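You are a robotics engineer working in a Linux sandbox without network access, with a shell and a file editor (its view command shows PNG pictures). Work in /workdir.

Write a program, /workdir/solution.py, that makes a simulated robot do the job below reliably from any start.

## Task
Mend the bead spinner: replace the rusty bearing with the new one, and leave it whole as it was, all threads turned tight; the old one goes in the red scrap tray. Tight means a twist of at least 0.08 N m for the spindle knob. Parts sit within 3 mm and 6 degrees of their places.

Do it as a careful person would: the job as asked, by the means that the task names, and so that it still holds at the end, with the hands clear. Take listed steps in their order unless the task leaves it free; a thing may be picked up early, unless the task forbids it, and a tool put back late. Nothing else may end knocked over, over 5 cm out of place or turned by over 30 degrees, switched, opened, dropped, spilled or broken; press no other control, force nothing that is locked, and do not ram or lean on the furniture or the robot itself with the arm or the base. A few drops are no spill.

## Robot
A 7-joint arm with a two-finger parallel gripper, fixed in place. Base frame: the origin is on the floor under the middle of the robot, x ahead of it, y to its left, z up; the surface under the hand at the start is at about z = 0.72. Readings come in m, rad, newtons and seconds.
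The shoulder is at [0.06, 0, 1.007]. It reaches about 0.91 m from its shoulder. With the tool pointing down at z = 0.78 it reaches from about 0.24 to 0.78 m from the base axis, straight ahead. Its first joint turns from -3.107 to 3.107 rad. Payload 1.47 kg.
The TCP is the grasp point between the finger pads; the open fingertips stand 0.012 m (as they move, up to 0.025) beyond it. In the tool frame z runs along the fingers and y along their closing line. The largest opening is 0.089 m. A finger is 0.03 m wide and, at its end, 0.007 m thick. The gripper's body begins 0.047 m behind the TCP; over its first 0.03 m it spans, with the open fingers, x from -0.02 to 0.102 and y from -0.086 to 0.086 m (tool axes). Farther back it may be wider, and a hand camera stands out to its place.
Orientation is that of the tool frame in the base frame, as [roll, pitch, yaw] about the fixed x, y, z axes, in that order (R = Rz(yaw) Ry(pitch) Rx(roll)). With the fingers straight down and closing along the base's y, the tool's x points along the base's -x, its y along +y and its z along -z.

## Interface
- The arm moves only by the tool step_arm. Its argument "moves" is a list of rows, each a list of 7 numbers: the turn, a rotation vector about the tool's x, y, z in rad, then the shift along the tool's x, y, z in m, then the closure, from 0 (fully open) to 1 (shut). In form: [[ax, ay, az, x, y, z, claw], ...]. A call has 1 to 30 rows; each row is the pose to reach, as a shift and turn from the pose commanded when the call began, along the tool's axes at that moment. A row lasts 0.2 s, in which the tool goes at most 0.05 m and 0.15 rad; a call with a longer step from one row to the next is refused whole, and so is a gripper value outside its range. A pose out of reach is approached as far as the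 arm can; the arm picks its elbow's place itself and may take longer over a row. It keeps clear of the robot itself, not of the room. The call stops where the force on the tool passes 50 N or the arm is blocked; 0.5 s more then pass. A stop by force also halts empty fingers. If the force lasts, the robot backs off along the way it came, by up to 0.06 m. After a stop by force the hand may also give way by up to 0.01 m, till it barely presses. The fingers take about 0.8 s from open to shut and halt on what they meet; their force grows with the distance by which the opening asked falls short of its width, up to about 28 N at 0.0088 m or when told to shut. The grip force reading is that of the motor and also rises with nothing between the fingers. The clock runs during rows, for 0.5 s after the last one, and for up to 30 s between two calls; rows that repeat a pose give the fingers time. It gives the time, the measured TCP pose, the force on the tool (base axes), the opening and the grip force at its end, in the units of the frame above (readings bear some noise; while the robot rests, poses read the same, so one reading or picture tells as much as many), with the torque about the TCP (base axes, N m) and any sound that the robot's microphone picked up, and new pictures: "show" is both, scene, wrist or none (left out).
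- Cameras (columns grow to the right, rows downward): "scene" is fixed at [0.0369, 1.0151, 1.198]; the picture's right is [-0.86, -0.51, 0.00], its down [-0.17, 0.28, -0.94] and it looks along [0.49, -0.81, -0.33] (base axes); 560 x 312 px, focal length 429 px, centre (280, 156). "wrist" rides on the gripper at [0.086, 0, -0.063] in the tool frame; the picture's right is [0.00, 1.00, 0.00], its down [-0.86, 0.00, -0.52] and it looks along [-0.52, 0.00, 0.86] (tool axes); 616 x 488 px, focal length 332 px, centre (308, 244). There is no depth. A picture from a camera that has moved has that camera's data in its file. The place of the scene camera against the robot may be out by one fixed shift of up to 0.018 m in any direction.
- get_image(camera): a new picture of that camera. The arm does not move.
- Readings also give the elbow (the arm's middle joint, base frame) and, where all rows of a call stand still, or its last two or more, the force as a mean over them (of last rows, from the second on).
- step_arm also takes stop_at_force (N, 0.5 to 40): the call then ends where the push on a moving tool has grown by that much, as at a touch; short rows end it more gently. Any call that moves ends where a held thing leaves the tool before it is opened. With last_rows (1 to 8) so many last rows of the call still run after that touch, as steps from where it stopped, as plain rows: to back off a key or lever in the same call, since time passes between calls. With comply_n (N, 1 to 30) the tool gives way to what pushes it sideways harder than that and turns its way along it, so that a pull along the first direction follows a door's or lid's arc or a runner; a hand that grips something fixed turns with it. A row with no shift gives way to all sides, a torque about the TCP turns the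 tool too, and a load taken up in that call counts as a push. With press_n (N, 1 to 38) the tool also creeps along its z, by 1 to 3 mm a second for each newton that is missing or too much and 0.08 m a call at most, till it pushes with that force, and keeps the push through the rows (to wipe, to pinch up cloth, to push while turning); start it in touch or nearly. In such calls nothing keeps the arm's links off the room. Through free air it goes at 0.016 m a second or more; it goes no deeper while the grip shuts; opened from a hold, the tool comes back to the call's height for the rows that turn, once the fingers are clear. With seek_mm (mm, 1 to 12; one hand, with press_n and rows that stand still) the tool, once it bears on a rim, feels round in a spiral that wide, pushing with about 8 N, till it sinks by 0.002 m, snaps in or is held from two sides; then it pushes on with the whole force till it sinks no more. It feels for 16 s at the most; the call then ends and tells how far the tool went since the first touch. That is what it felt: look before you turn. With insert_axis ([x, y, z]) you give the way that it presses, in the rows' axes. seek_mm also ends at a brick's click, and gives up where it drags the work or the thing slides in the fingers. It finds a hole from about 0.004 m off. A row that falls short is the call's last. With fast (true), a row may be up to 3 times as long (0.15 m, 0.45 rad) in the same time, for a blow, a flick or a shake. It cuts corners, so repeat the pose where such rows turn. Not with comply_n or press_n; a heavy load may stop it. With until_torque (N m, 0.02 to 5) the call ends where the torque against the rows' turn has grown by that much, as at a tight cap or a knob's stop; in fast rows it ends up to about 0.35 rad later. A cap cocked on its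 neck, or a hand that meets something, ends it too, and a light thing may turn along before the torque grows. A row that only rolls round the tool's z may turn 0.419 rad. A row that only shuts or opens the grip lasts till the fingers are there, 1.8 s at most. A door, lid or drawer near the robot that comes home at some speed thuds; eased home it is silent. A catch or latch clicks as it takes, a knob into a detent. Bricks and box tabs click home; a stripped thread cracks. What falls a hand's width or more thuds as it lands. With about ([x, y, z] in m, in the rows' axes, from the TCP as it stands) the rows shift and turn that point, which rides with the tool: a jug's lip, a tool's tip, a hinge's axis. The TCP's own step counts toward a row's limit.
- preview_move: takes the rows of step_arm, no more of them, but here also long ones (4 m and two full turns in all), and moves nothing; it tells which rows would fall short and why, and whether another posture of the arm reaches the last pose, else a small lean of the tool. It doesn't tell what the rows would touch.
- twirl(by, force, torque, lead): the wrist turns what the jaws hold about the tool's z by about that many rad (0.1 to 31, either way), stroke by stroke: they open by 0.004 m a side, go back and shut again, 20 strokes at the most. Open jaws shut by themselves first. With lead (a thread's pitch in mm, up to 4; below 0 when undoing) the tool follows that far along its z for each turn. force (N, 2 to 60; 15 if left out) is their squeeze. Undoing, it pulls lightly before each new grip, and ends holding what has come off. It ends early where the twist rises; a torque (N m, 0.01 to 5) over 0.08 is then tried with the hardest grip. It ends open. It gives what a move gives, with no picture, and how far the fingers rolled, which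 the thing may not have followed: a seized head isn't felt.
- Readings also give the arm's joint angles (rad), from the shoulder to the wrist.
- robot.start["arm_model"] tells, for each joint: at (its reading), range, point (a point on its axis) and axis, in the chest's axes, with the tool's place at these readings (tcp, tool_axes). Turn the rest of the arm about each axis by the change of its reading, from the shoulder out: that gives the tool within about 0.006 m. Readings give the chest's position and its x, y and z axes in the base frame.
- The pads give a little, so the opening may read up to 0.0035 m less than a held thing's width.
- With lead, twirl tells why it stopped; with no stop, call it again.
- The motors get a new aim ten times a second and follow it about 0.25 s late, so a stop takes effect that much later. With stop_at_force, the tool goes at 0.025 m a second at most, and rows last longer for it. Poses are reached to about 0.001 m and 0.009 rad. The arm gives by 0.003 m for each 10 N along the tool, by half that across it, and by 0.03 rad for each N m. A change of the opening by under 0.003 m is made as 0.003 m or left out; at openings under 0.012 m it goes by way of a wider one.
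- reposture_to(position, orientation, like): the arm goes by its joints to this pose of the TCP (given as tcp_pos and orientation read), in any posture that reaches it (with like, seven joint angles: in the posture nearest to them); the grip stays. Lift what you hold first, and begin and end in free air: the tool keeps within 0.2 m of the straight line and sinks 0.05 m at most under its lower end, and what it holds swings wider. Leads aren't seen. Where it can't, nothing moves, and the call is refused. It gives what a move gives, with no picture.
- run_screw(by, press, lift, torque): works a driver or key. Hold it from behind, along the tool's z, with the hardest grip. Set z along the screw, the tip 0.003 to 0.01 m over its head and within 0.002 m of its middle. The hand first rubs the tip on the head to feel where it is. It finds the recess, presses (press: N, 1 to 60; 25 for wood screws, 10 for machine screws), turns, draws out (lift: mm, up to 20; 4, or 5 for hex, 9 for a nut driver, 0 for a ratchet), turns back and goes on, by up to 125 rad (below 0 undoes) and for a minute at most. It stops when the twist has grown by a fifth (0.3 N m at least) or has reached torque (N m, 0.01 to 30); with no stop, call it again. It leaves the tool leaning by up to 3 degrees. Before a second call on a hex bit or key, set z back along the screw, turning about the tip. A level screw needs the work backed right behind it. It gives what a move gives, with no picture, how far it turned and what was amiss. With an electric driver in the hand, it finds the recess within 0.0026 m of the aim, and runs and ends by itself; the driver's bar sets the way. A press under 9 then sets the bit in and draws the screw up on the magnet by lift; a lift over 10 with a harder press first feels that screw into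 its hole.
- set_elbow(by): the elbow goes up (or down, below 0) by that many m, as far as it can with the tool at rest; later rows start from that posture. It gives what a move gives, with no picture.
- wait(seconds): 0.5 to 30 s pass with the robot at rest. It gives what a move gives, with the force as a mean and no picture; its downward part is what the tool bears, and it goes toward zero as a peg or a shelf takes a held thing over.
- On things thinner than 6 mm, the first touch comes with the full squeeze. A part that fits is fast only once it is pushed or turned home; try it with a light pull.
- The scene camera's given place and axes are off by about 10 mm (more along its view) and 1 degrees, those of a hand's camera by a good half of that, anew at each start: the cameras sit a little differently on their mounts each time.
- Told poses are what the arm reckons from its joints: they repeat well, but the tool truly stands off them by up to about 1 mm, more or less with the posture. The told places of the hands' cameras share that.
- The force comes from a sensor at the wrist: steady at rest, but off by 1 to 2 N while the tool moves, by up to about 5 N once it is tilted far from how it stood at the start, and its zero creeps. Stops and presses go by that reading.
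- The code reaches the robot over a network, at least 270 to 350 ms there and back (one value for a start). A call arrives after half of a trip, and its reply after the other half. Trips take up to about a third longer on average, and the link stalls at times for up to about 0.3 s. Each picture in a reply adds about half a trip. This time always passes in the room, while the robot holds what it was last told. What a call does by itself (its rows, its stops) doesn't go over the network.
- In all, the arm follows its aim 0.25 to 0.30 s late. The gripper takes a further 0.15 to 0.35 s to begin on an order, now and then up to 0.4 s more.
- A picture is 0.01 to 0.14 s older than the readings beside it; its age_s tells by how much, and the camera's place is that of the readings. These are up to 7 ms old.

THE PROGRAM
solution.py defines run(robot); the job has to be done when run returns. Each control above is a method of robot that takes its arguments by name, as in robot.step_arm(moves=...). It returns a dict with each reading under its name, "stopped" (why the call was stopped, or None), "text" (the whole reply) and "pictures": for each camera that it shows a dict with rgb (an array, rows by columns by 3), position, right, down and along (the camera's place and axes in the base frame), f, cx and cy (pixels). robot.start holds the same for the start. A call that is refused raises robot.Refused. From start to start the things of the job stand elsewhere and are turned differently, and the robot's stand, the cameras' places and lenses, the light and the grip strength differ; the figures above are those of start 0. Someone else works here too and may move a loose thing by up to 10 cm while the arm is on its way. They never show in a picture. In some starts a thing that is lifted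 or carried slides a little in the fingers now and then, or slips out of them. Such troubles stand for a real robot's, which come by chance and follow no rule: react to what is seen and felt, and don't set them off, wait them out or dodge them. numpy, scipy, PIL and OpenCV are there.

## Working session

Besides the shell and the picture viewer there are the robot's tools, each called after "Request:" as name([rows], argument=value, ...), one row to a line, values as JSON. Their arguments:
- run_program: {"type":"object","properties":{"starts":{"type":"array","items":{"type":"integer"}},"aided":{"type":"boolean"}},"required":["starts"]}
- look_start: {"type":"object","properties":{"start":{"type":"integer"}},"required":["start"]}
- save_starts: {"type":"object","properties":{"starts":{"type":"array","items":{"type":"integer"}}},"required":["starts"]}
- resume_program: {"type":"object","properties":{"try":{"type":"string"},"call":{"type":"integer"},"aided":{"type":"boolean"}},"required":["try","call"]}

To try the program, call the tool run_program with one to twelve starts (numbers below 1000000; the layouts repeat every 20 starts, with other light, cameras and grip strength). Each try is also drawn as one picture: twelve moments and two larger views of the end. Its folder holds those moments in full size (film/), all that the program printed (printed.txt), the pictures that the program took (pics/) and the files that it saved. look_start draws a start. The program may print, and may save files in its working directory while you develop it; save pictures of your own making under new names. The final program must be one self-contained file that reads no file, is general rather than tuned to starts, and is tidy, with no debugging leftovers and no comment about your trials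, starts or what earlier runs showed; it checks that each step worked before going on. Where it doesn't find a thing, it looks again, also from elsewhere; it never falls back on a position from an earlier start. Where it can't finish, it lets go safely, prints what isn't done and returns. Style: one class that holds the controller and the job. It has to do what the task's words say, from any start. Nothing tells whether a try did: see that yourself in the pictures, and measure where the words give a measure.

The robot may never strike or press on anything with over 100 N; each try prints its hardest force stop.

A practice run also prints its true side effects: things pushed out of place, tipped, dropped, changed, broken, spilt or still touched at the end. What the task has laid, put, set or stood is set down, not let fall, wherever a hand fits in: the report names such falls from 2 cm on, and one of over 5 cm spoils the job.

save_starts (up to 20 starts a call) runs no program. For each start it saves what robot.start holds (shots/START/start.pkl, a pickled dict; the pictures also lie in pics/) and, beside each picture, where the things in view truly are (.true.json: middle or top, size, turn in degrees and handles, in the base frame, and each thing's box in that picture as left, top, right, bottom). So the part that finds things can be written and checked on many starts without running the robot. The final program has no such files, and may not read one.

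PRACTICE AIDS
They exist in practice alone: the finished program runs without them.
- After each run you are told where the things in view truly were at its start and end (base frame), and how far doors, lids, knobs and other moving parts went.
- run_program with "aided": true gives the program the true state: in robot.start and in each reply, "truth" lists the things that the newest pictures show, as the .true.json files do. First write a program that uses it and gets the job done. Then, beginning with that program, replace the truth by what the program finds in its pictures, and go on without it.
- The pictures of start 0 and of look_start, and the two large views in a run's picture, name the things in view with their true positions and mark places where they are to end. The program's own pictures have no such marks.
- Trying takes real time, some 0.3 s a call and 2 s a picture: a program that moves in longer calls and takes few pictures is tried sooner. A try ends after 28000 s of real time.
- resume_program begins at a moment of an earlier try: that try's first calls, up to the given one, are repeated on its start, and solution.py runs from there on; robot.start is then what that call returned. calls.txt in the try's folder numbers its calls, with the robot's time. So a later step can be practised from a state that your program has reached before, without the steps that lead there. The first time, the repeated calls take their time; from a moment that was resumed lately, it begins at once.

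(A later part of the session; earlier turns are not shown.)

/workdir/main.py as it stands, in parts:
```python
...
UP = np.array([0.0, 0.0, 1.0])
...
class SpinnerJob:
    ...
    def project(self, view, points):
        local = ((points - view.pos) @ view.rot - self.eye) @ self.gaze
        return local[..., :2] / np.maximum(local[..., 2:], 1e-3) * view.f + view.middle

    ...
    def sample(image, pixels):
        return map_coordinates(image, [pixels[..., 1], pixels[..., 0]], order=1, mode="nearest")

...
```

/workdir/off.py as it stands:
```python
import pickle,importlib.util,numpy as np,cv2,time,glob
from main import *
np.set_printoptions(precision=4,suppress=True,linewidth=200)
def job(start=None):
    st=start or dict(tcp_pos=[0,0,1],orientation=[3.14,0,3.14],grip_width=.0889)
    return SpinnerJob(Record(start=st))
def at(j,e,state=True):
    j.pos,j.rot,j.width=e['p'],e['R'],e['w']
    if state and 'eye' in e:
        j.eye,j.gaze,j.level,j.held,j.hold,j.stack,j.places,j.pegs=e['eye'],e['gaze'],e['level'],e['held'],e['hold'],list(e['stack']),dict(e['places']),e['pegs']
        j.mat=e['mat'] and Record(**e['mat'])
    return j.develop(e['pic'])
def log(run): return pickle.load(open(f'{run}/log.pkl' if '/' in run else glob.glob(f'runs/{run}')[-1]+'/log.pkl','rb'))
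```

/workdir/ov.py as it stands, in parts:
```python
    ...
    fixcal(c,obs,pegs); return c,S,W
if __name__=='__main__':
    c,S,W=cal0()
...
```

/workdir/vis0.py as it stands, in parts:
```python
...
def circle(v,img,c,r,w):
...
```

Request:
run_program(starts=[13,14,15,16,17,19,2,4,5,8], aided=true)

```text
start 13: the program ran to its end; ended at 504 s after 185 calls; force stops 0; side effects: spinner worn was dropped, not set down; picture: runs/018_start13/film.png
truly, at the start (base frame, m): new bearing middle [0.355, 0.404, 0.753], turned -90.0 degrees; spinner bowl middle [0.485, 0.264, 0.806], turned -90.0 degrees; twirl grip middle [0.485, 0.264, 0.842], turned -90.0 degrees; spindle knob middle [0.485, 0.264, 0.867], turned -90.0 degrees; red scrap tray top [0.495, 0.464, 0.748], turned 90.0 degrees
truly, at the end (base frame, m): new bearing middle [0.356, 0.399, 0.756], turned -79.0 degrees; spinner bowl middle [0.459, 0.191, 0.775], turned -82.0 degrees; red scrap tray top [0.495, 0.464, 0.748], turned 90.0 degrees; red scrap tray middle [0.495, 0.464, 0.756], turned -90.0 degrees; bead spinner project board middle [0.435, 0.264, 0.737], turned -90.0 degrees; spinner foot middle [0.485, 0.264, 0.806], turned -90.0 degrees; bead spinner leaflet middle [0.743, 0.277, 0.853], turned -90.0 degrees
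86.9 #68 X knob S how 0.087 tilt 0.04 -> [ -25. -111.    8.] 180 pic 13 
23.9 #89 X sleeve S how 0.043 tilt 0.26 -> [ -3. -27.  81.] 71 pic 18 
64.2 #110 X bowl S how 0.045 tilt -0.09 -> [-23. -60.  34.] 26 pic 23 
07.8 #131 X old bearing S how 0.013 tilt -0.52 -> [339. 904. -10.] 90 pic 28 UNSEEN
44.3 #151 X new bearing M how 0.040 tilt -0.12 -> [-130.  142.    9.] 0 pic 31 
91.9 #179 X new bearing M how 0.114 tilt -0.27 -> [-129.  136.   12.] 33 pic 38

start 14: the program ran to its end; ended at 455 s after 156 calls; force stops 0; side effects: spinner knob on the floor; spinner worn was dropped, not set down; picture: runs/018_start14/film.png
truly, at the start (base frame, m): new bearing middle [0.305, 0.304, 0.753], turned -90.0 degrees; spinner bowl middle [0.435, 0.164, 0.806], turned -90.0 degrees; twirl grip middle [0.435, 0.164, 0.842], turned -90.0 degrees; spindle knob middle [0.435, 0.164, 0.867], turned -90.0 degrees; red scrap tray top [0.445, 0.364, 0.748], turned 90.0 degrees; spinner foot middle [0.435, 0.164, 0.806], turned -90.0 degrees; bead spinner project board middle [0.385, 0.164, 0.737], turned -90.0 degrees
truly, at the end (base frame, m): new bearing middle [0.31, 0.287, 0.752], turned 152.0 degrees; spinner bowl middle [0.442, 0.048, 0.765], turned 11.0 degrees; twirl grip middle [0.459, -0.097, 0.759], turned 99.0 degrees; rusty bearing middle [0.599, 0.275, 0.734], turned 153.0 degrees; red scrap tray top [0.445, 0.364, 0.748], turned 90.0 degrees; red scrap tray middle [0.445, 0.364, 0.756], turned -90.0 degrees; bead spinner project board middle [0.385, 0.164, 0.737], turned -90.0 degrees; spinner foot middle [0.435, 0.164, 0.806], turned -90.0 degrees; bead spinner leaflet middle [0.717, 0.296, 0.853], turned -104.0 degrees
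84.6 #68 X knob S how 0.065 tilt 0.39 -> [-274. -449. -736.] 0 pic 13 
13.7 #83 X sleeve S how 0.014 tilt -0.36 -> [ -3. -28.  76.] 64 pic 15 
54.7 #104 X bowl S how 0.024 tilt 0.10 -> [   7. -117.   21.] 180 pic 20 
96.2 #124 X old bearing S how 0.016 tilt -0.28 -> [164. 110. -10.] 90 pic 25 
43.2 #150 X new bearing M how 0.081 tilt -0.50 -> [-125.  122.    8.] 10 pic 31

start 15: the program ran to its end; ended at 646 s after 260 calls; force stops 0; side effects: spinner worn was dropped, not set down; picture: runs/018_start15/film.png
truly, at the start (base frame, m): new bearing middle [0.355, 0.404, 0.753], turned -90.0 degrees; spinner bowl middle [0.485, 0.264, 0.806], turned -90.0 degrees; twirl grip middle [0.485, 0.264, 0.842], turned -90.0 degrees; spindle knob middle [0.485, 0.264, 0.867], turned -90.0 degrees; red scrap tray top [0.495, 0.464, 0.748], turned 90.0 degrees; red scrap tray middle [0.495, 0.464, 0.756], turned -90.0 degrees; bead spinner project board middle [0.435, 0.264, 0.737], turned -90.0 degrees; spinner foot middle [0.485, 0.264, 0.806], turned -90.0 degrees
truly, at the end (base frame, m): new bearing middle [0.355, 0.404, 0.753], turned -78.0 degrees; spinner bowl middle [0.466, 0.172, 0.772], turned -87.0 degrees; twirl grip middle [0.54, 0.084, 0.753], turned 120.0 degrees; spindle knob middle [0.471, 0.083, 0.752], turned -43.0 degrees; rusty bearing middle [0.468, 0.388, 0.749], turned -101.0 degrees; red scrap tray top [0.495, 0.466, 0.748], turned 90.0 degrees; red scrap tray middle [0.495, 0.466, 0.756], turned -90.0 degrees; bead spinner project board middle [0.435, 0.264, 0.737], turned -90.0 degrees; spinner foot middle [0.485, 0.264, 0.806], turned -90.0 degrees; bead spinner leaflet middle [0.733, 0.273, 0.853], turned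 -84.0 degrees
87.0 #65 X knob S how 0.086 tilt 0.41 -> [  14. -163.    8.] 0 pic 12 
27.1 #87 X knob M how 0.024 tilt 0.20 -> [ -13. -181.    8.] 180 pic 17 
64.2 #108 X sleeve S how 0.053 tilt -0.05 -> [  55. -180.    9.] 90 pic 22 
05.6 #129 X bowl S how 0.078 tilt -0.01 -> [-18. -92.  28.] 12 pic 27 
48.8 #150 X old bearing S how 0.039 tilt -0.58 -> [-17. 125.   5.] 0 pic 32 
40.8 #202 X new bearing M how 0.117 tilt -0.13 -> [-130.  142.    9.] 0 pic 42 
88.3 #228 X new bearing M how 0.107 tilt -0.28 -> [-130.  141.    9.] 0 pic 48 
34.4 #254 X new bearing M how 0.040 tilt -0.59 -> [-130.  141.    9.] 0 pic 54

start 16: the program ran to its end; ended at 451 s after 160 calls; force stops 0; side effects: spinner worn was dropped, not set down; picture: runs/018_start16/film.png
truly, at the start (base frame, m): new bearing middle [0.355, 0.404, 0.753], turned -90.0 degrees; spinner bowl middle [0.485, 0.264, 0.806], turned -90.0 degrees; twirl grip middle [0.485, 0.264, 0.842], turned -90.0 degrees; spindle knob middle [0.485, 0.264, 0.867], turned -90.0 degrees; red scrap tray top [0.495, 0.464, 0.748], turned 90.0 degrees
truly, at the end (base frame, m): new bearing middle [0.387, 0.416, 0.749], turned -34.0 degrees; spinner bowl middle [0.502, 0.155, 0.765], turned 95.0 degrees; twirl grip middle [0.548, 0.207, 0.753], turned -113.0 degrees; spindle knob middle [0.288, 0.366, 0.755], turned -65.0 degrees; rusty bearing middle [0.641, 0.349, 0.734], turned -179.0 degrees; red scrap tray top [0.495, 0.469, 0.748], turned 88.0 degrees; red scrap tray middle [0.495, 0.469, 0.756], turned -92.0 degrees; spinner foot middle [0.485, 0.264, 0.806], turned -90.0 degrees; bead spinner project board middle [0.435, 0.264, 0.737], turned -90.0 degrees; bead spinner leaflet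 middle [0.752, 0.237, 0.853], turned -88.0 degrees
78.2 #65 X knob S how 0.023 tilt -0.59 -> [ -5. -21.  53.] 0 pic 12 
14.0 #86 X sleeve S how 0.027 tilt -0.11 -> [ 63. -57.   8.] 90 pic 17 
53.6 #107 X bowl S how 0.012 tilt 0.10 -> [  16. -109.   20.] 180 pic 22 
94.8 #128 X old bearing S how 0.047 tilt -0.36 -> [156.  85. -11.] 90 pic 27 
39.3 #154 X new bearing M how 0.119 tilt -0.00 -> [-98. 152.   4.] 180 pic 33

start 17: the program ran to its end; ended at 568 s after 214 calls; force stops 0; side effects: spinner worn was dropped, not set down; picture: runs/018_start17/film.png
truly, at the start (base frame, m): new bearing middle [0.355, 0.404, 0.753], turned -90.0 degrees; spinner bowl middle [0.485, 0.264, 0.806], turned -90.0 degrees; twirl grip middle [0.485, 0.264, 0.842], turned -90.0 degrees; spindle knob middle [0.485, 0.264, 0.867], turned -90.0 degrees; red scrap tray top [0.495, 0.464, 0.748], turned 90.0 degrees; bead spinner project board middle [0.435, 0.264, 0.737], turned -90.0 degrees; spinner foot middle [0.485, 0.264, 0.806], turned -90.0 degrees; red scrap tray middle [0.495, 0.464, 0.756], turned -90.0 degrees
truly, at the end (base frame, m): new bearing middle [0.353, 0.405, 0.753], turned -86.0 degrees; spinner bowl middle [0.501, 0.194, 0.776], turned -88.0 degrees; twirl grip middle [0.299, 0.238, 0.753], turned -15.0 degrees; rusty bearing middle [0.495, 0.395, 0.749], turned 127.0 degrees; red scrap tray top [0.495, 0.465, 0.748], turned 90.0 degrees; red scrap tray middle [0.495, 0.465, 0.756], turned -90.0 degrees; bead spinner project board middle [0.435, 0.264, 0.737], turned -90.0 degrees; spinner foot middle [0.485, 0.264, 0.806], turned -90.0 degrees; bead spinner leaflet middle [0.72, 0.252, 0.853], turned -93.0 degrees
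87.0 #65 X knob S how 0.041 tilt 0.29 -> [ -0. -21.  56.] 143 pic 12 
25.9 #86 X sleeve S how 0.062 tilt -0.51 -> [ -7. -75.   9.] 90 pic 17 
67.6 #107 X bowl S how 0.066 tilt -0.07 -> [ 10. -63.  35.] 28 pic 22 
11.1 #128 X old bearing S how 0.016 tilt -0.30 -> [ 11. 131.   5.] 180 pic 27 
58.7 #154 X new bearing M how 0.060 tilt -0.41 -> [-128.  141.    9.] 0 pic 33 
08.2 #182 X new bearing M how 0.104 tilt -0.25 -> [-130.  141.    9.] 0 pic 40 
56.0 #208 X new bearing M how 0.117 tilt -0.46 -> [-131.  141.    9.] 0 pic 46

start 19: the program ran to its end; ended at 459 s after 159 calls; force stops 0; side effects: spinner worn was dropped, not set down; picture: runs/018_start19/film.png
truly, at the start (base frame, m): new bearing middle [0.355, 0.404, 0.753], turned -90.0 degrees; spinner bowl middle [0.485, 0.264, 0.806], turned -90.0 degrees; twirl grip middle [0.485, 0.264, 0.842], turned -90.0 degrees; spindle knob middle [0.485, 0.264, 0.867], turned -90.0 degrees; red scrap tray top [0.495, 0.464, 0.748], turned 90.0 degrees; red scrap tray middle [0.495, 0.464, 0.756], turned -90.0 degrees; spinner foot middle [0.485, 0.264, 0.806], turned -90.0 degrees; bead spinner project board middle [0.435, 0.264, 0.737], turned -90.0 degrees
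truly, at the end (base frame, m): new bearing middle [0.344, 0.416, 0.758], turned -137.0 degrees; spinner bowl middle [0.543, 0.219, 0.776], turned -106.0 degrees; twirl grip middle [0.498, 0.172, 0.759], turned 71.0 degrees; rusty bearing middle [0.536, 0.387, 0.749], turned 143.0 degrees; red scrap tray top [0.495, 0.464, 0.748], turned 90.0 degrees; red scrap tray middle [0.495, 0.464, 0.756], turned -90.0 degrees; bead spinner project board middle [0.435, 0.264, 0.737], turned -90.0 degrees; spinner foot middle [0.485, 0.264, 0.806], turned -90.0 degrees; bead spinner leaflet middle [0.761, 0.394, 0.853], turned -108.0 degrees
80.6 #65 X knob S how 0.088 tilt -0.59 -> [  6. -66.  11.] 90 pic 12 
17.2 #85 X sleeve S how 0.029 tilt 0.59 -> [  3. -27.  63.] 33 pic 17 
58.0 #106 X bowl S how 0.042 tilt 0.04 -> [ 52. -37.  34.] 25 pic 22 
00.4 #127 X old bearing S how 0.052 tilt -0.40 -> [ 51. 123.   5.] 180 pic 27 
46.8 #153 X new bearing M how 0.118 tilt -0.25 -> [-141.  152.   14.] 90 pic 33

start 2: the program ran to its end; ended at 452 s after 156 calls; force stops 0; side effects: spinner worn was dropped, not set down; picture: runs/018_start2/film.png
truly, at the start (base frame, m): new bearing middle [0.355, 0.454, 0.753], turned -90.0 degrees; spinner bowl middle [0.485, 0.314, 0.806], turned -90.0 degrees; twirl grip middle [0.485, 0.314, 0.842], turned -90.0 degrees; spindle knob middle [0.485, 0.314, 0.867], turned -90.0 degrees; red scrap tray top [0.495, 0.514, 0.748], turned 90.0 degrees; spinner foot middle [0.485, 0.314, 0.806], turned -90.0 degrees; bead spinner project board middle [0.435, 0.314, 0.737], turned -90.0 degrees; red scrap tray middle [0.495, 0.514, 0.756], turned -90.0 degrees
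truly, at the end (base frame, m): new bearing middle [0.328, 0.48, 0.749], turned -173.0 degrees; spinner bowl middle [0.512, 0.209, 0.777], turned -88.0 degrees; twirl grip middle [0.498, 0.232, 0.753], turned 130.0 degrees; spindle knob middle [0.489, 0.205, 0.753], turned -152.0 degrees; red scrap tray top [0.495, 0.514, 0.748], turned 90.0 degrees; red scrap tray middle [0.495, 0.514, 0.756], turned -90.0 degrees; bead spinner project board middle [0.435, 0.314, 0.737], turned -90.0 degrees; spinner foot middle [0.485, 0.314, 0.806], turned -90.0 degrees
76.3 #67 X knob S how 0.077 tilt -0.16 -> [   0. -109.    7.] 180 pic 12 
14.6 #88 X sleeve S how 0.058 tilt -0.42 -> [ 13. -83.   8.] 90 pic 17 
56.6 #109 X bowl S how 0.076 tilt -0.06 -> [  27. -107.   32.] 23 pic 22 
00.6 #130 X old bearing S how 0.021 tilt -0.28 -> [-396. -121. -694.] 180 pic 27 UNSEEN
38.9 #150 X new bearing M how 0.108 tilt -0.40 -> [-157.  164.    4.] 180 pic 30

start 4: the program ran to its end; ended at 684 s after 280 calls; force stops 0; side effects: spinner worn was dropped, not set down; picture: runs/018_start4/film.png
truly, at the start (base frame, m): new bearing middle [0.355, 0.354, 0.753], turned -90.0 degrees; spinner bowl middle [0.485, 0.214, 0.806], turned -90.0 degrees; twirl grip middle [0.485, 0.214, 0.842], turned -90.0 degrees; spindle knob middle [0.485, 0.214, 0.867], turned -90.0 degrees; red scrap tray top [0.495, 0.414, 0.748], turned 90.0 degrees; red scrap tray middle [0.495, 0.414, 0.756], turned -90.0 degrees; spinner foot middle [0.485, 0.214, 0.806], turned -90.0 degrees; bead spinner project board middle [0.435, 0.214, 0.737], turned -90.0 degrees; bead spinner leaflet middle [0.726, 0.315, 0.853], turned -87.0 degrees
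truly, at the end (base frame, m): new bearing middle [0.35, 0.355, 0.756], turned -89.0 degrees; spinner bowl middle [0.45, 0.082, 0.765], turned 0.0 degrees; spindle knob middle [0.52, 0.092, 0.754], turned 114.0 degrees; rusty bearing middle [0.449, 0.335, 0.749], turned -117.0 degrees; red scrap tray top [0.495, 0.417, 0.748], turned 89.0 degrees; red scrap tray middle [0.495, 0.417, 0.756], turned -91.0 degrees; bead spinner project board middle [0.435, 0.214, 0.737], turned -90.0 degrees; spinner foot middle [0.485, 0.214, 0.806], turned -90.0 degrees; bead spinner leaflet middle [0.726, 0.315, 0.853], turned -87.0 degrees
76.6 #65 X knob S how 0.049 tilt 0.34 -> [ -1. -98.   8.] 0 pic 12 
20.6 #87 X knob M how 0.120 tilt -0.16 -> [   1. -100.    8.] 0 pic 17 
64.8 #109 X knob M how 0.035 tilt -0.27 -> [  31. -133.   10.] 127 pic 22 
01.7 #130 X sleeve S how 0.023 tilt -0.21 -> [ -0. -23.  61.] 0 pic 27 
42.7 #151 X bowl S how 0.046 tilt 0.02 -> [ -34. -133.   21.] 180 pic 32 
86.0 #172 X old bearing S how 0.047 tilt -0.48 -> [-35. 122.   5.] 0 pic 37 
78.0 #222 X new bearing M how 0.107 tilt -0.06 -> [-129.  140.    9.] 0 pic 47 
24.3 #248 X new bearing M how 0.093 tilt -0.01 -> [-129.  141.    9.] 0 pic 53 
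71.9 #274 X new bearing M how 0.028 tilt -0.49 -> [-134.  142.   12.] 30 pic 59

start 5: the program ran to its end; ended at 550 s after 226 calls; force stops 0; side effects: spinner worn was dropped, not set down; picture: runs/018_start5/film.png
truly, at the start (base frame, m): new bearing middle [0.355, 0.354, 0.753], turned -90.0 degrees; spinner bowl middle [0.485, 0.214, 0.806], turned -90.0 degrees; twirl grip middle [0.485, 0.214, 0.842], turned -90.0 degrees; spindle knob middle [0.485, 0.214, 0.867], turned -90.0 degrees; red scrap tray top [0.495, 0.414, 0.748], turned 90.0 degrees; spinner foot middle [0.485, 0.214, 0.806], turned -90.0 degrees; bead spinner project board middle [0.435, 0.214, 0.737], turned -90.0 degrees; red scrap tray middle [0.495, 0.414, 0.756], turned -90.0 degrees
truly, at the end (base frame, m): new bearing middle [0.355, 0.362, 0.756], turned -51.0 degrees; spinner bowl middle [0.478, 0.087, 0.766], turned 69.0 degrees; rusty bearing middle [0.436, 0.331, 0.749], turned -89.0 degrees; red scrap tray top [0.495, 0.414, 0.748], turned 90.0 degrees; red scrap tray middle [0.495, 0.414, 0.756], turned -90.0 degrees; bead spinner project board middle [0.435, 0.214, 0.737], turned -90.0 degrees; spinner foot middle [0.485, 0.214, 0.806], turned -90.0 degrees
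70.2 #65 X knob S how 0.053 tilt -0.19 -> [ -9. -92.   7.] 0 pic 12 
26.7 #100 X sleeve S how 0.054 tilt -0.19 -> [  -8. -173.    8.] 90 pic 19 
66.2 #121 X bowl S how 0.045 tilt 0.14 -> [  -7. -127.   21.] 171 pic 24 
07.3 #142 X old bearing S how 0.030 tilt -0.51 -> [-42. 109.   4.] 0 pic 29 
50.6 #168 X old bearing M how 0.104 tilt -0.45 -> [-47. 120.   4.] 0 pic 35 
95.4 #194 X old bearing M how 0.033 tilt -0.25 -> [-50. 117.   4.] 0 pic 41 
38.6 #220 X new bearing M how 0.094 tilt -0.22 -> [-131.  148.   11.] 34 pic 47

start 8: the program ran to its end; ended at 531 s after 206 calls; force stops 0; side effects: spinner worn was dropped, not set down; picture: runs/018_start8/film.png
truly, at the start (base frame, m): new bearing middle [0.355, 0.404, 0.753], turned -90.0 degrees; spinner bowl middle [0.485, 0.264, 0.806], turned -90.0 degrees; twirl grip middle [0.485, 0.264, 0.842], turned -90.0 degrees; spindle knob middle [0.485, 0.264, 0.867], turned -90.0 degrees; red scrap tray top [0.495, 0.464, 0.748], turned 90.0 degrees
truly, at the end (base frame, m): new bearing middle [0.336, 0.439, 0.749], turned 168.0 degrees; spinner bowl middle [0.5, 0.16, 0.766], turned -163.0 degrees; rusty bearing middle [0.463, 0.353, 0.749], turned -174.0 degrees; red scrap tray top [0.495, 0.464, 0.748], turned 90.0 degrees; red scrap tray middle [0.495, 0.464, 0.756], turned -90.0 degrees; bead spinner project board middle [0.435, 0.264, 0.737], turned -90.0 degrees; spinner foot middle [0.484, 0.264, 0.806], turned -90.0 degrees
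78.5 #65 X knob S how 0.081 tilt 0.43 -> [  13. -156.    8.] 0 pic 12 
17.0 #87 X knob M how 0.080 tilt -0.08 -> [  76. -135.    8.] 0 pic 17 
55.6 #109 X knob M how 0.055 tilt 0.54 -> [  45. -162.    8.] 180 pic 22 
92.1 #130 X sleeve S how 0.027 tilt 0.47 -> [ -0. -20.  61.] 0 pic 27 
31.2 #151 X bowl S how 0.033 tilt 0.09 -> [  16. -104.   22.] 171 pic 32 
72.9 #172 X old bearing S how 0.023 tilt -0.38 -> [-22.  91.   5.] 180 pic 37 
19.1 #200 X new bearing M how 0.081 tilt -0.55 -> [-149.  177.    5.] 180 pic 44
```

```bash
cd /workdir
cat > drops.py <<'E'
from off import *
def drops():
    out=[]
    for r in sorted(glob.glob('runs/018_*')):
        L=log(r)
        for i,e in enumerate(L):
            if 'raw' in e and i+3<len(L) and all(L[i+k]['name']==e['name'] and 'raw' not in L[i+k] for k in (1,2,3)):
                name=e['name'].split('drop ')[-1]
                out.append((r[9:],i,name,L[i:i+4]))
    return out
if __name__=='__main__':
    import sys
    ims=[]; j=job()
    for r,i,name,es in drops():
        if name not in sys.argv[1].split(','): continue
        c,t,y=es[-1]['T'][name]
        if t<3 and abs(c[2]-.753)<.003 and len(sys.argv)<3: continue
        row=[]
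        for e in es:
            v=at(j,e); x,yy=j.project(v,c[None])[0].astype(int); h=40 if name!='bowl' else 100
            im=cv2.copyMakeBorder(e['pic']['rgb'][:,:,::-1],h,h,h,h,0)[yy:yy+2*h,x:x+2*h]
            im=cv2.resize(im,(200,200),interpolation=cv2.INTER_CUBIC); row.append(im)
        cv2.putText(row[0],f'{r} {i} t{t}',(2,14),0,.5,(0,255,255),1); ims.append(np.hstack(row))
    while len(ims)%2: ims.append(ims[0]*0)
    cv2.imwrite('v/a.png',np.vstack([np.hstack(ims[k:k+2]) for k in range(0,len(ims),2)]))
E
python3 drops.py "new bearing,old bearing"
```

```text
(no output)
```

View /workdir/v/a.png

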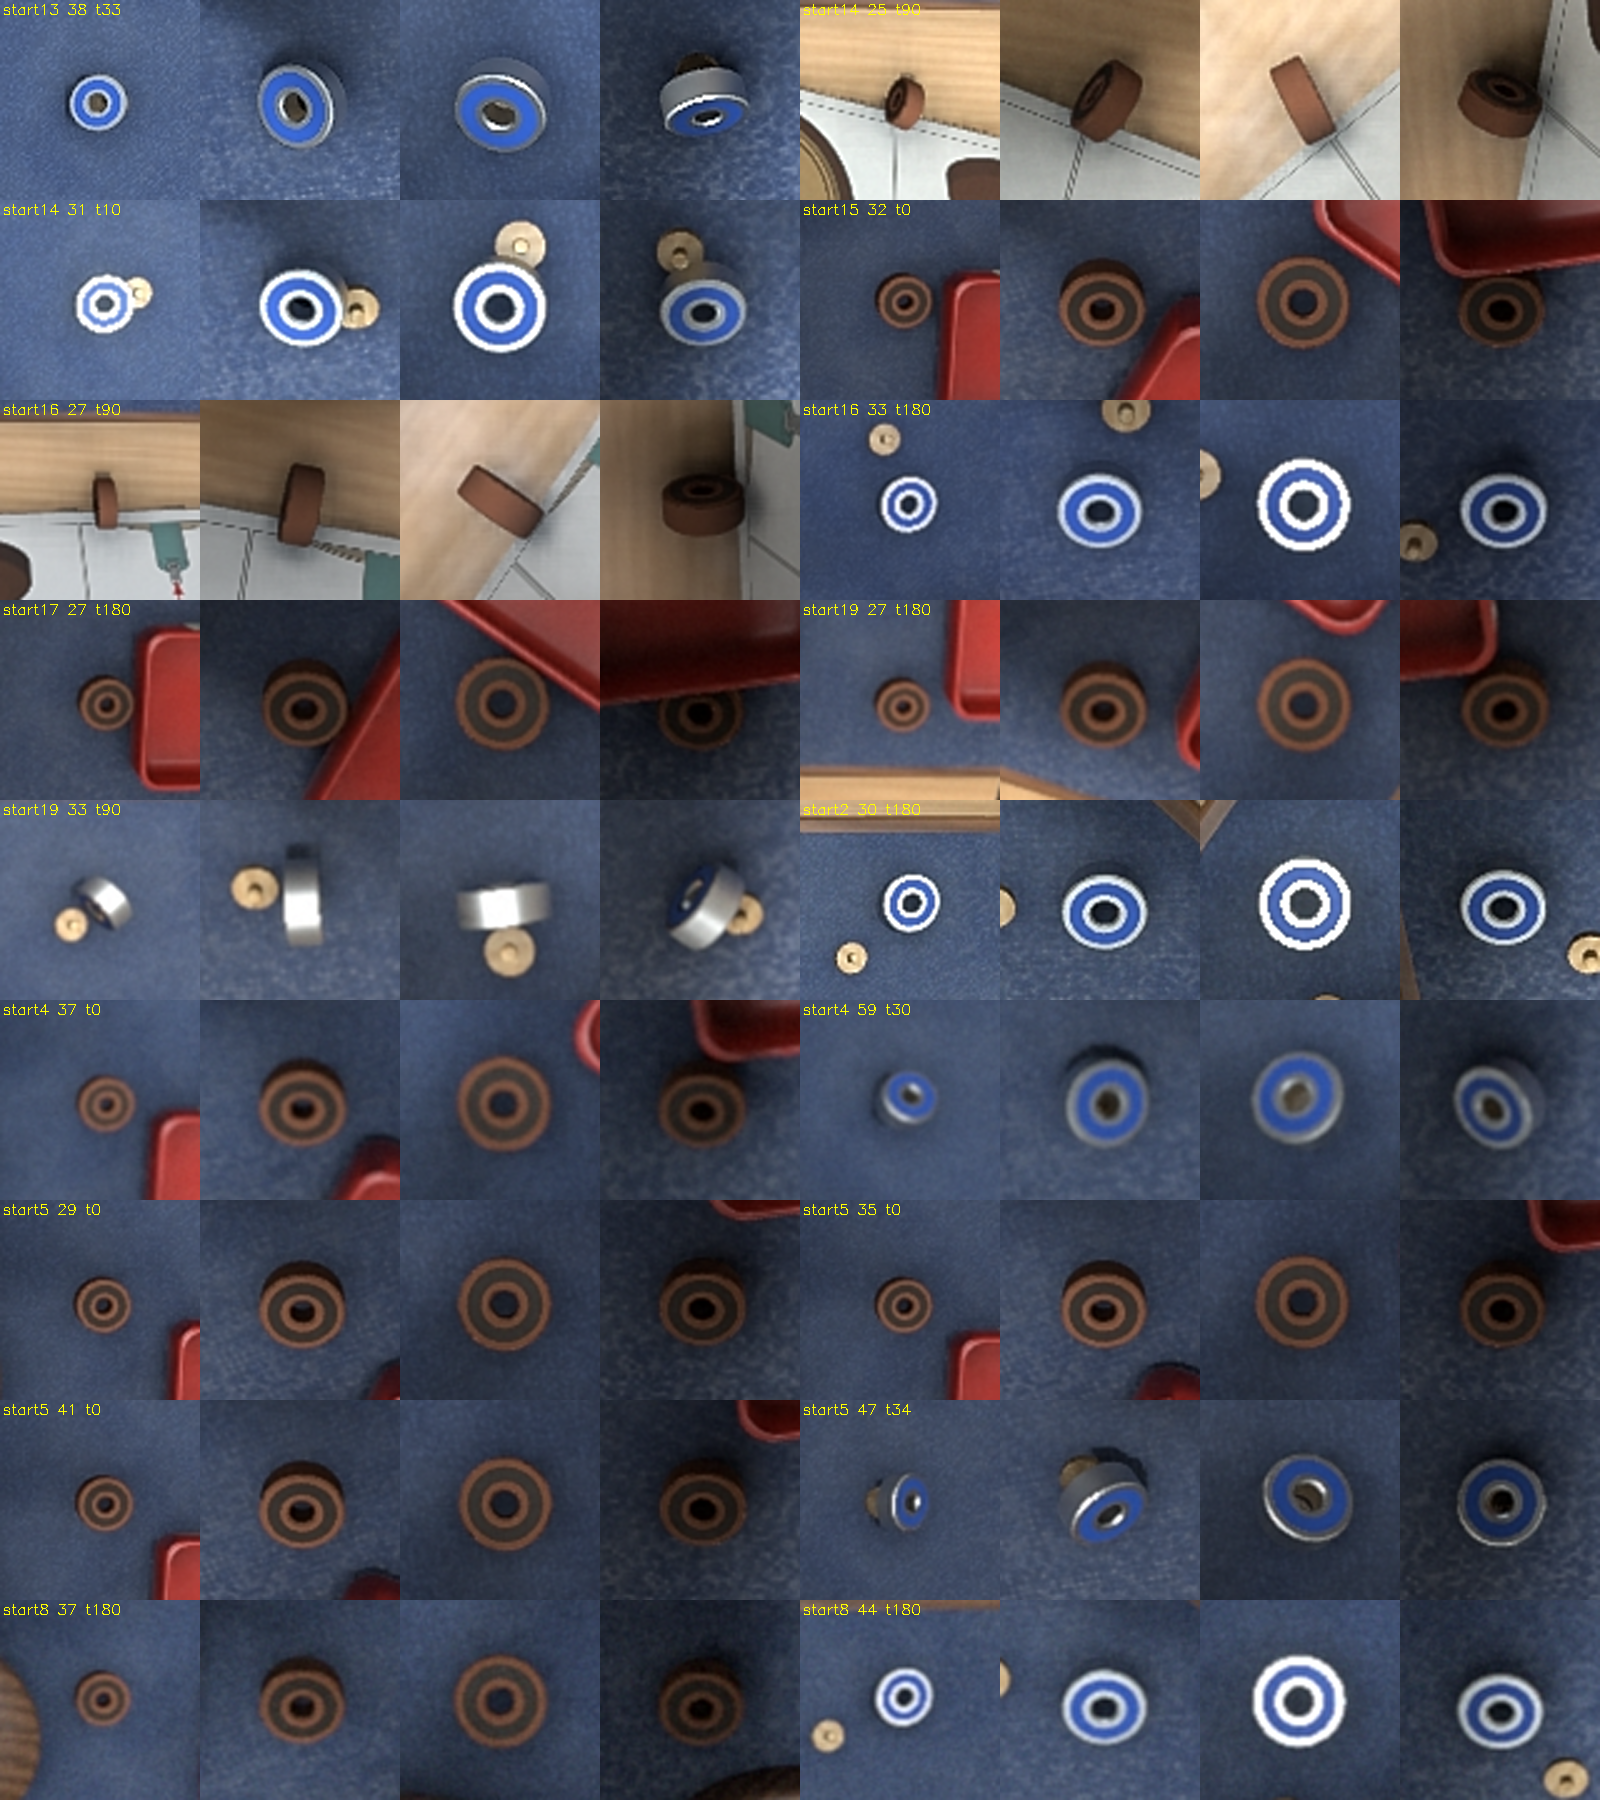

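```bash
cd /workdir; cat > chroma.py <<'E'
from drops import *
import matplotlib; matplotlib.use('Agg'); import matplotlib.pyplot as plt
j=job(); S={}
def add(k,e,v,pts):
    px=j.project(v,pts); ok=(px>2).all(1)&(px<v.size-3).all(1)&(px[:,1]<290)
    im=cv2.GaussianBlur(e['pic']['rgb'].astype(np.float32),(0,0),.8)
    if ok.any(): S.setdefault(k,[]).append(np.stack([j.sample(im[...,c],px[ok]) for c in range(3)],1))
rng=np.random.default_rng(0)
def ball(c,r,n=30,flat=False):
    d=rng.normal(size=(n,3)); 
    if flat: d[:,2]=0
    return c+d/np.linalg.norm(d,axis=1,keepdims=True)*r*rng.uniform(.3,1,(n,1))
for r,i,name,es in drops():
    for e in es:
        v=at(j,e); c=e['T'][name][0]
        add(name,e,v,ball(c,{'knob':.008,'sleeve':.006,'bowl':.035}.get(name,.012),flat='bear' in name))
        f=j.places['foot']
        if name=='knob':
            add('mat',e,v,ball(f+[-.12,0,0],.04,10,True)); add('tray',e,v,ball(j.places['tray']+.004*UP,.03,10,True)); add('peg',e,v,ball(j.pegs[0],.005,5,True))
            add('table',e,v,ball(f+[.125,-.2,-.024],.012,10,True))
        if name=='old bearing': add('foot',e,v,ball(f+[-.03,0,.015],.015,10,True))
fig,ax=plt.subplots(1,2,figsize=(18,9))
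for k,a in S.items():
    a=np.concatenate(a); a=a[rng.permutation(len(a))[:700]]; r,g,b=a.T
    ax[0].scatter((r-g)/(r+g+20),(g-b)/(g+b+20),s=5,label=k); ax[1].scatter((r-b)/(r+b+20),g,s=5)
ax[0].legend(markerscale=4); ax[0].grid(); ax[1].grid(); ax[0].set_xlabel('red'); ax[0].set_ylabel('gold'); plt.tight_layout(); plt.savefig('v/a.png',dpi=90)
E
python3 chroma.py
```

```text
Traceback (most recent call last):
  File "/workdir/chroma.py", line 2, in <module>
    import matplotlib; matplotlib.use('Agg'); import matplotlib.pyplot as plt
    ^^^^^^^^^^^^^^^^^
ModuleNotFoundError: No module named 'matplotlib'
```

View /workdir/v/a.png

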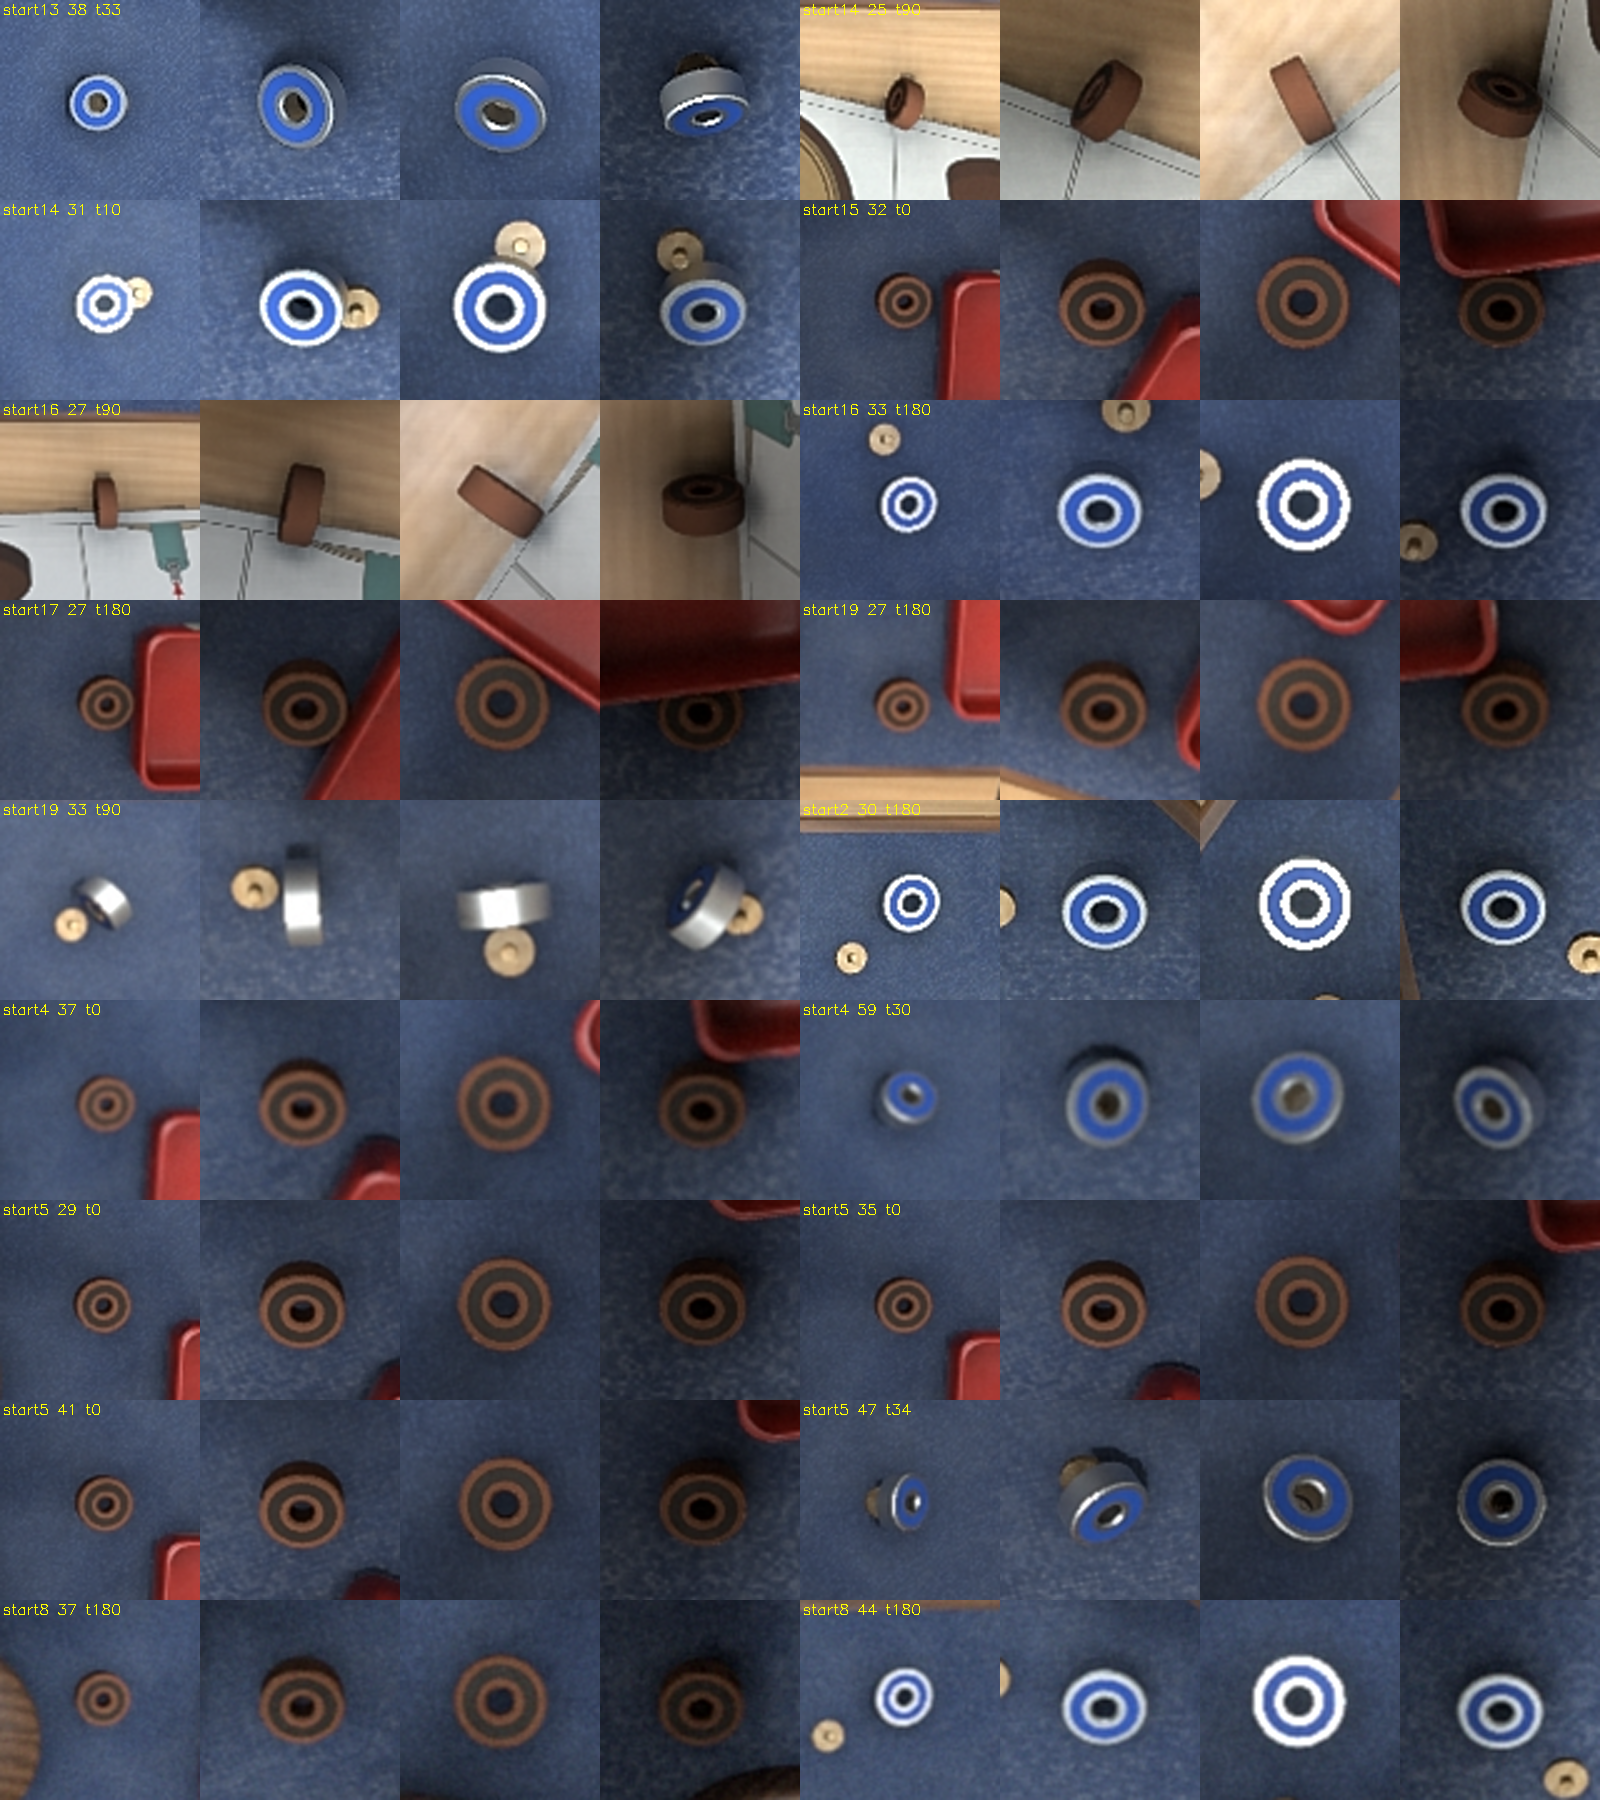

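```bash
cd /workdir; python3 - <<'E'
s=open('chroma.py').read()
s=s.replace("import matplotlib; matplotlib.use('Agg'); import matplotlib.pyplot as plt\n","")
s=s[:s.index('fig,ax')]+'''
W=330; ims=[]
for k,a in S.items():
    a=np.concatenate(a); a=a[rng.permutation(len(a))[:1500]]; r,g,b=a.T
    im=np.full((W,W,3),255,np.uint8); P=lambda x,y:(int((x+.8)/1.6*W),int((.8-y)/1.6*W))
    for t in np.arange(-.8,.81,.2):
        c=(0,0,0) if abs(t)<.01 else (210,210,210); cv2.line(im,P(t,-.8),P(t,.8),c); cv2.line(im,P(-.8,t),P(.8,t),c)
    for x,y,c in zip((r-g)/(r+g+20),(g-b)/(g+b+20),a): cv2.circle(im,P(x,y),1,[int(v*.8) for v in c[::-1]],-1)
    cv2.putText(im,k,(5,20),0,.7,(0,0,255),2); ims.append(im)
    print(k,'red',np.percentile((r-g)/(r+g+20),[10,50,90]).round(2),'gold',np.percentile((g-b)/(g+b+20),[10,50,90]).round(2),'g',np.percentile(g,[10,50,90]).round())
while len(ims)%5: ims.append(ims[0]*0)
cv2.imwrite('v/a.png',np.vstack([np.hstack(ims[k:k+5]) for k in range(0,len(ims),5)]))
'''
open('chroma.py','w').write(s)
E
python3 chroma.py
```

```text
knob red [0.01 0.07 0.13] gold [0.13 0.31 0.39] g [ 59. 146. 236.]
mat red [-0.09 -0.08 -0.06] gold [-0.15 -0.13 -0.11] g [61. 79. 95.]
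tray red [0.37 0.4  0.47] gold [0.01 0.03 0.06] g [57. 70. 83.]
peg red [0.06 0.08 0.09] gold [0.11 0.14 0.16] g [120. 154. 189.]
table red [0.08 0.09 0.1 ] gold [0.12 0.13 0.15] g [135. 162. 181.]
sleeve red [-0.42 -0.36  0.08] gold [-0.01  0.02  0.12] g [ 40.  88. 118.]
bowl red [0.06 0.09 0.13] gold [0.11 0.15 0.2 ] g [ 53. 119. 182.]
new bearing red [-0.14 -0.04  0.  ] gold [-0.24 -0.08  0.  ] g [ 65. 127. 212.]
foot red [0.06 0.08 0.12] gold [0.03 0.05 0.09] g [ 63.  88. 101.]
old bearing red [0.08 0.14 0.19] gold [0.04 0.08 0.12] g [23. 53. 77.]
```

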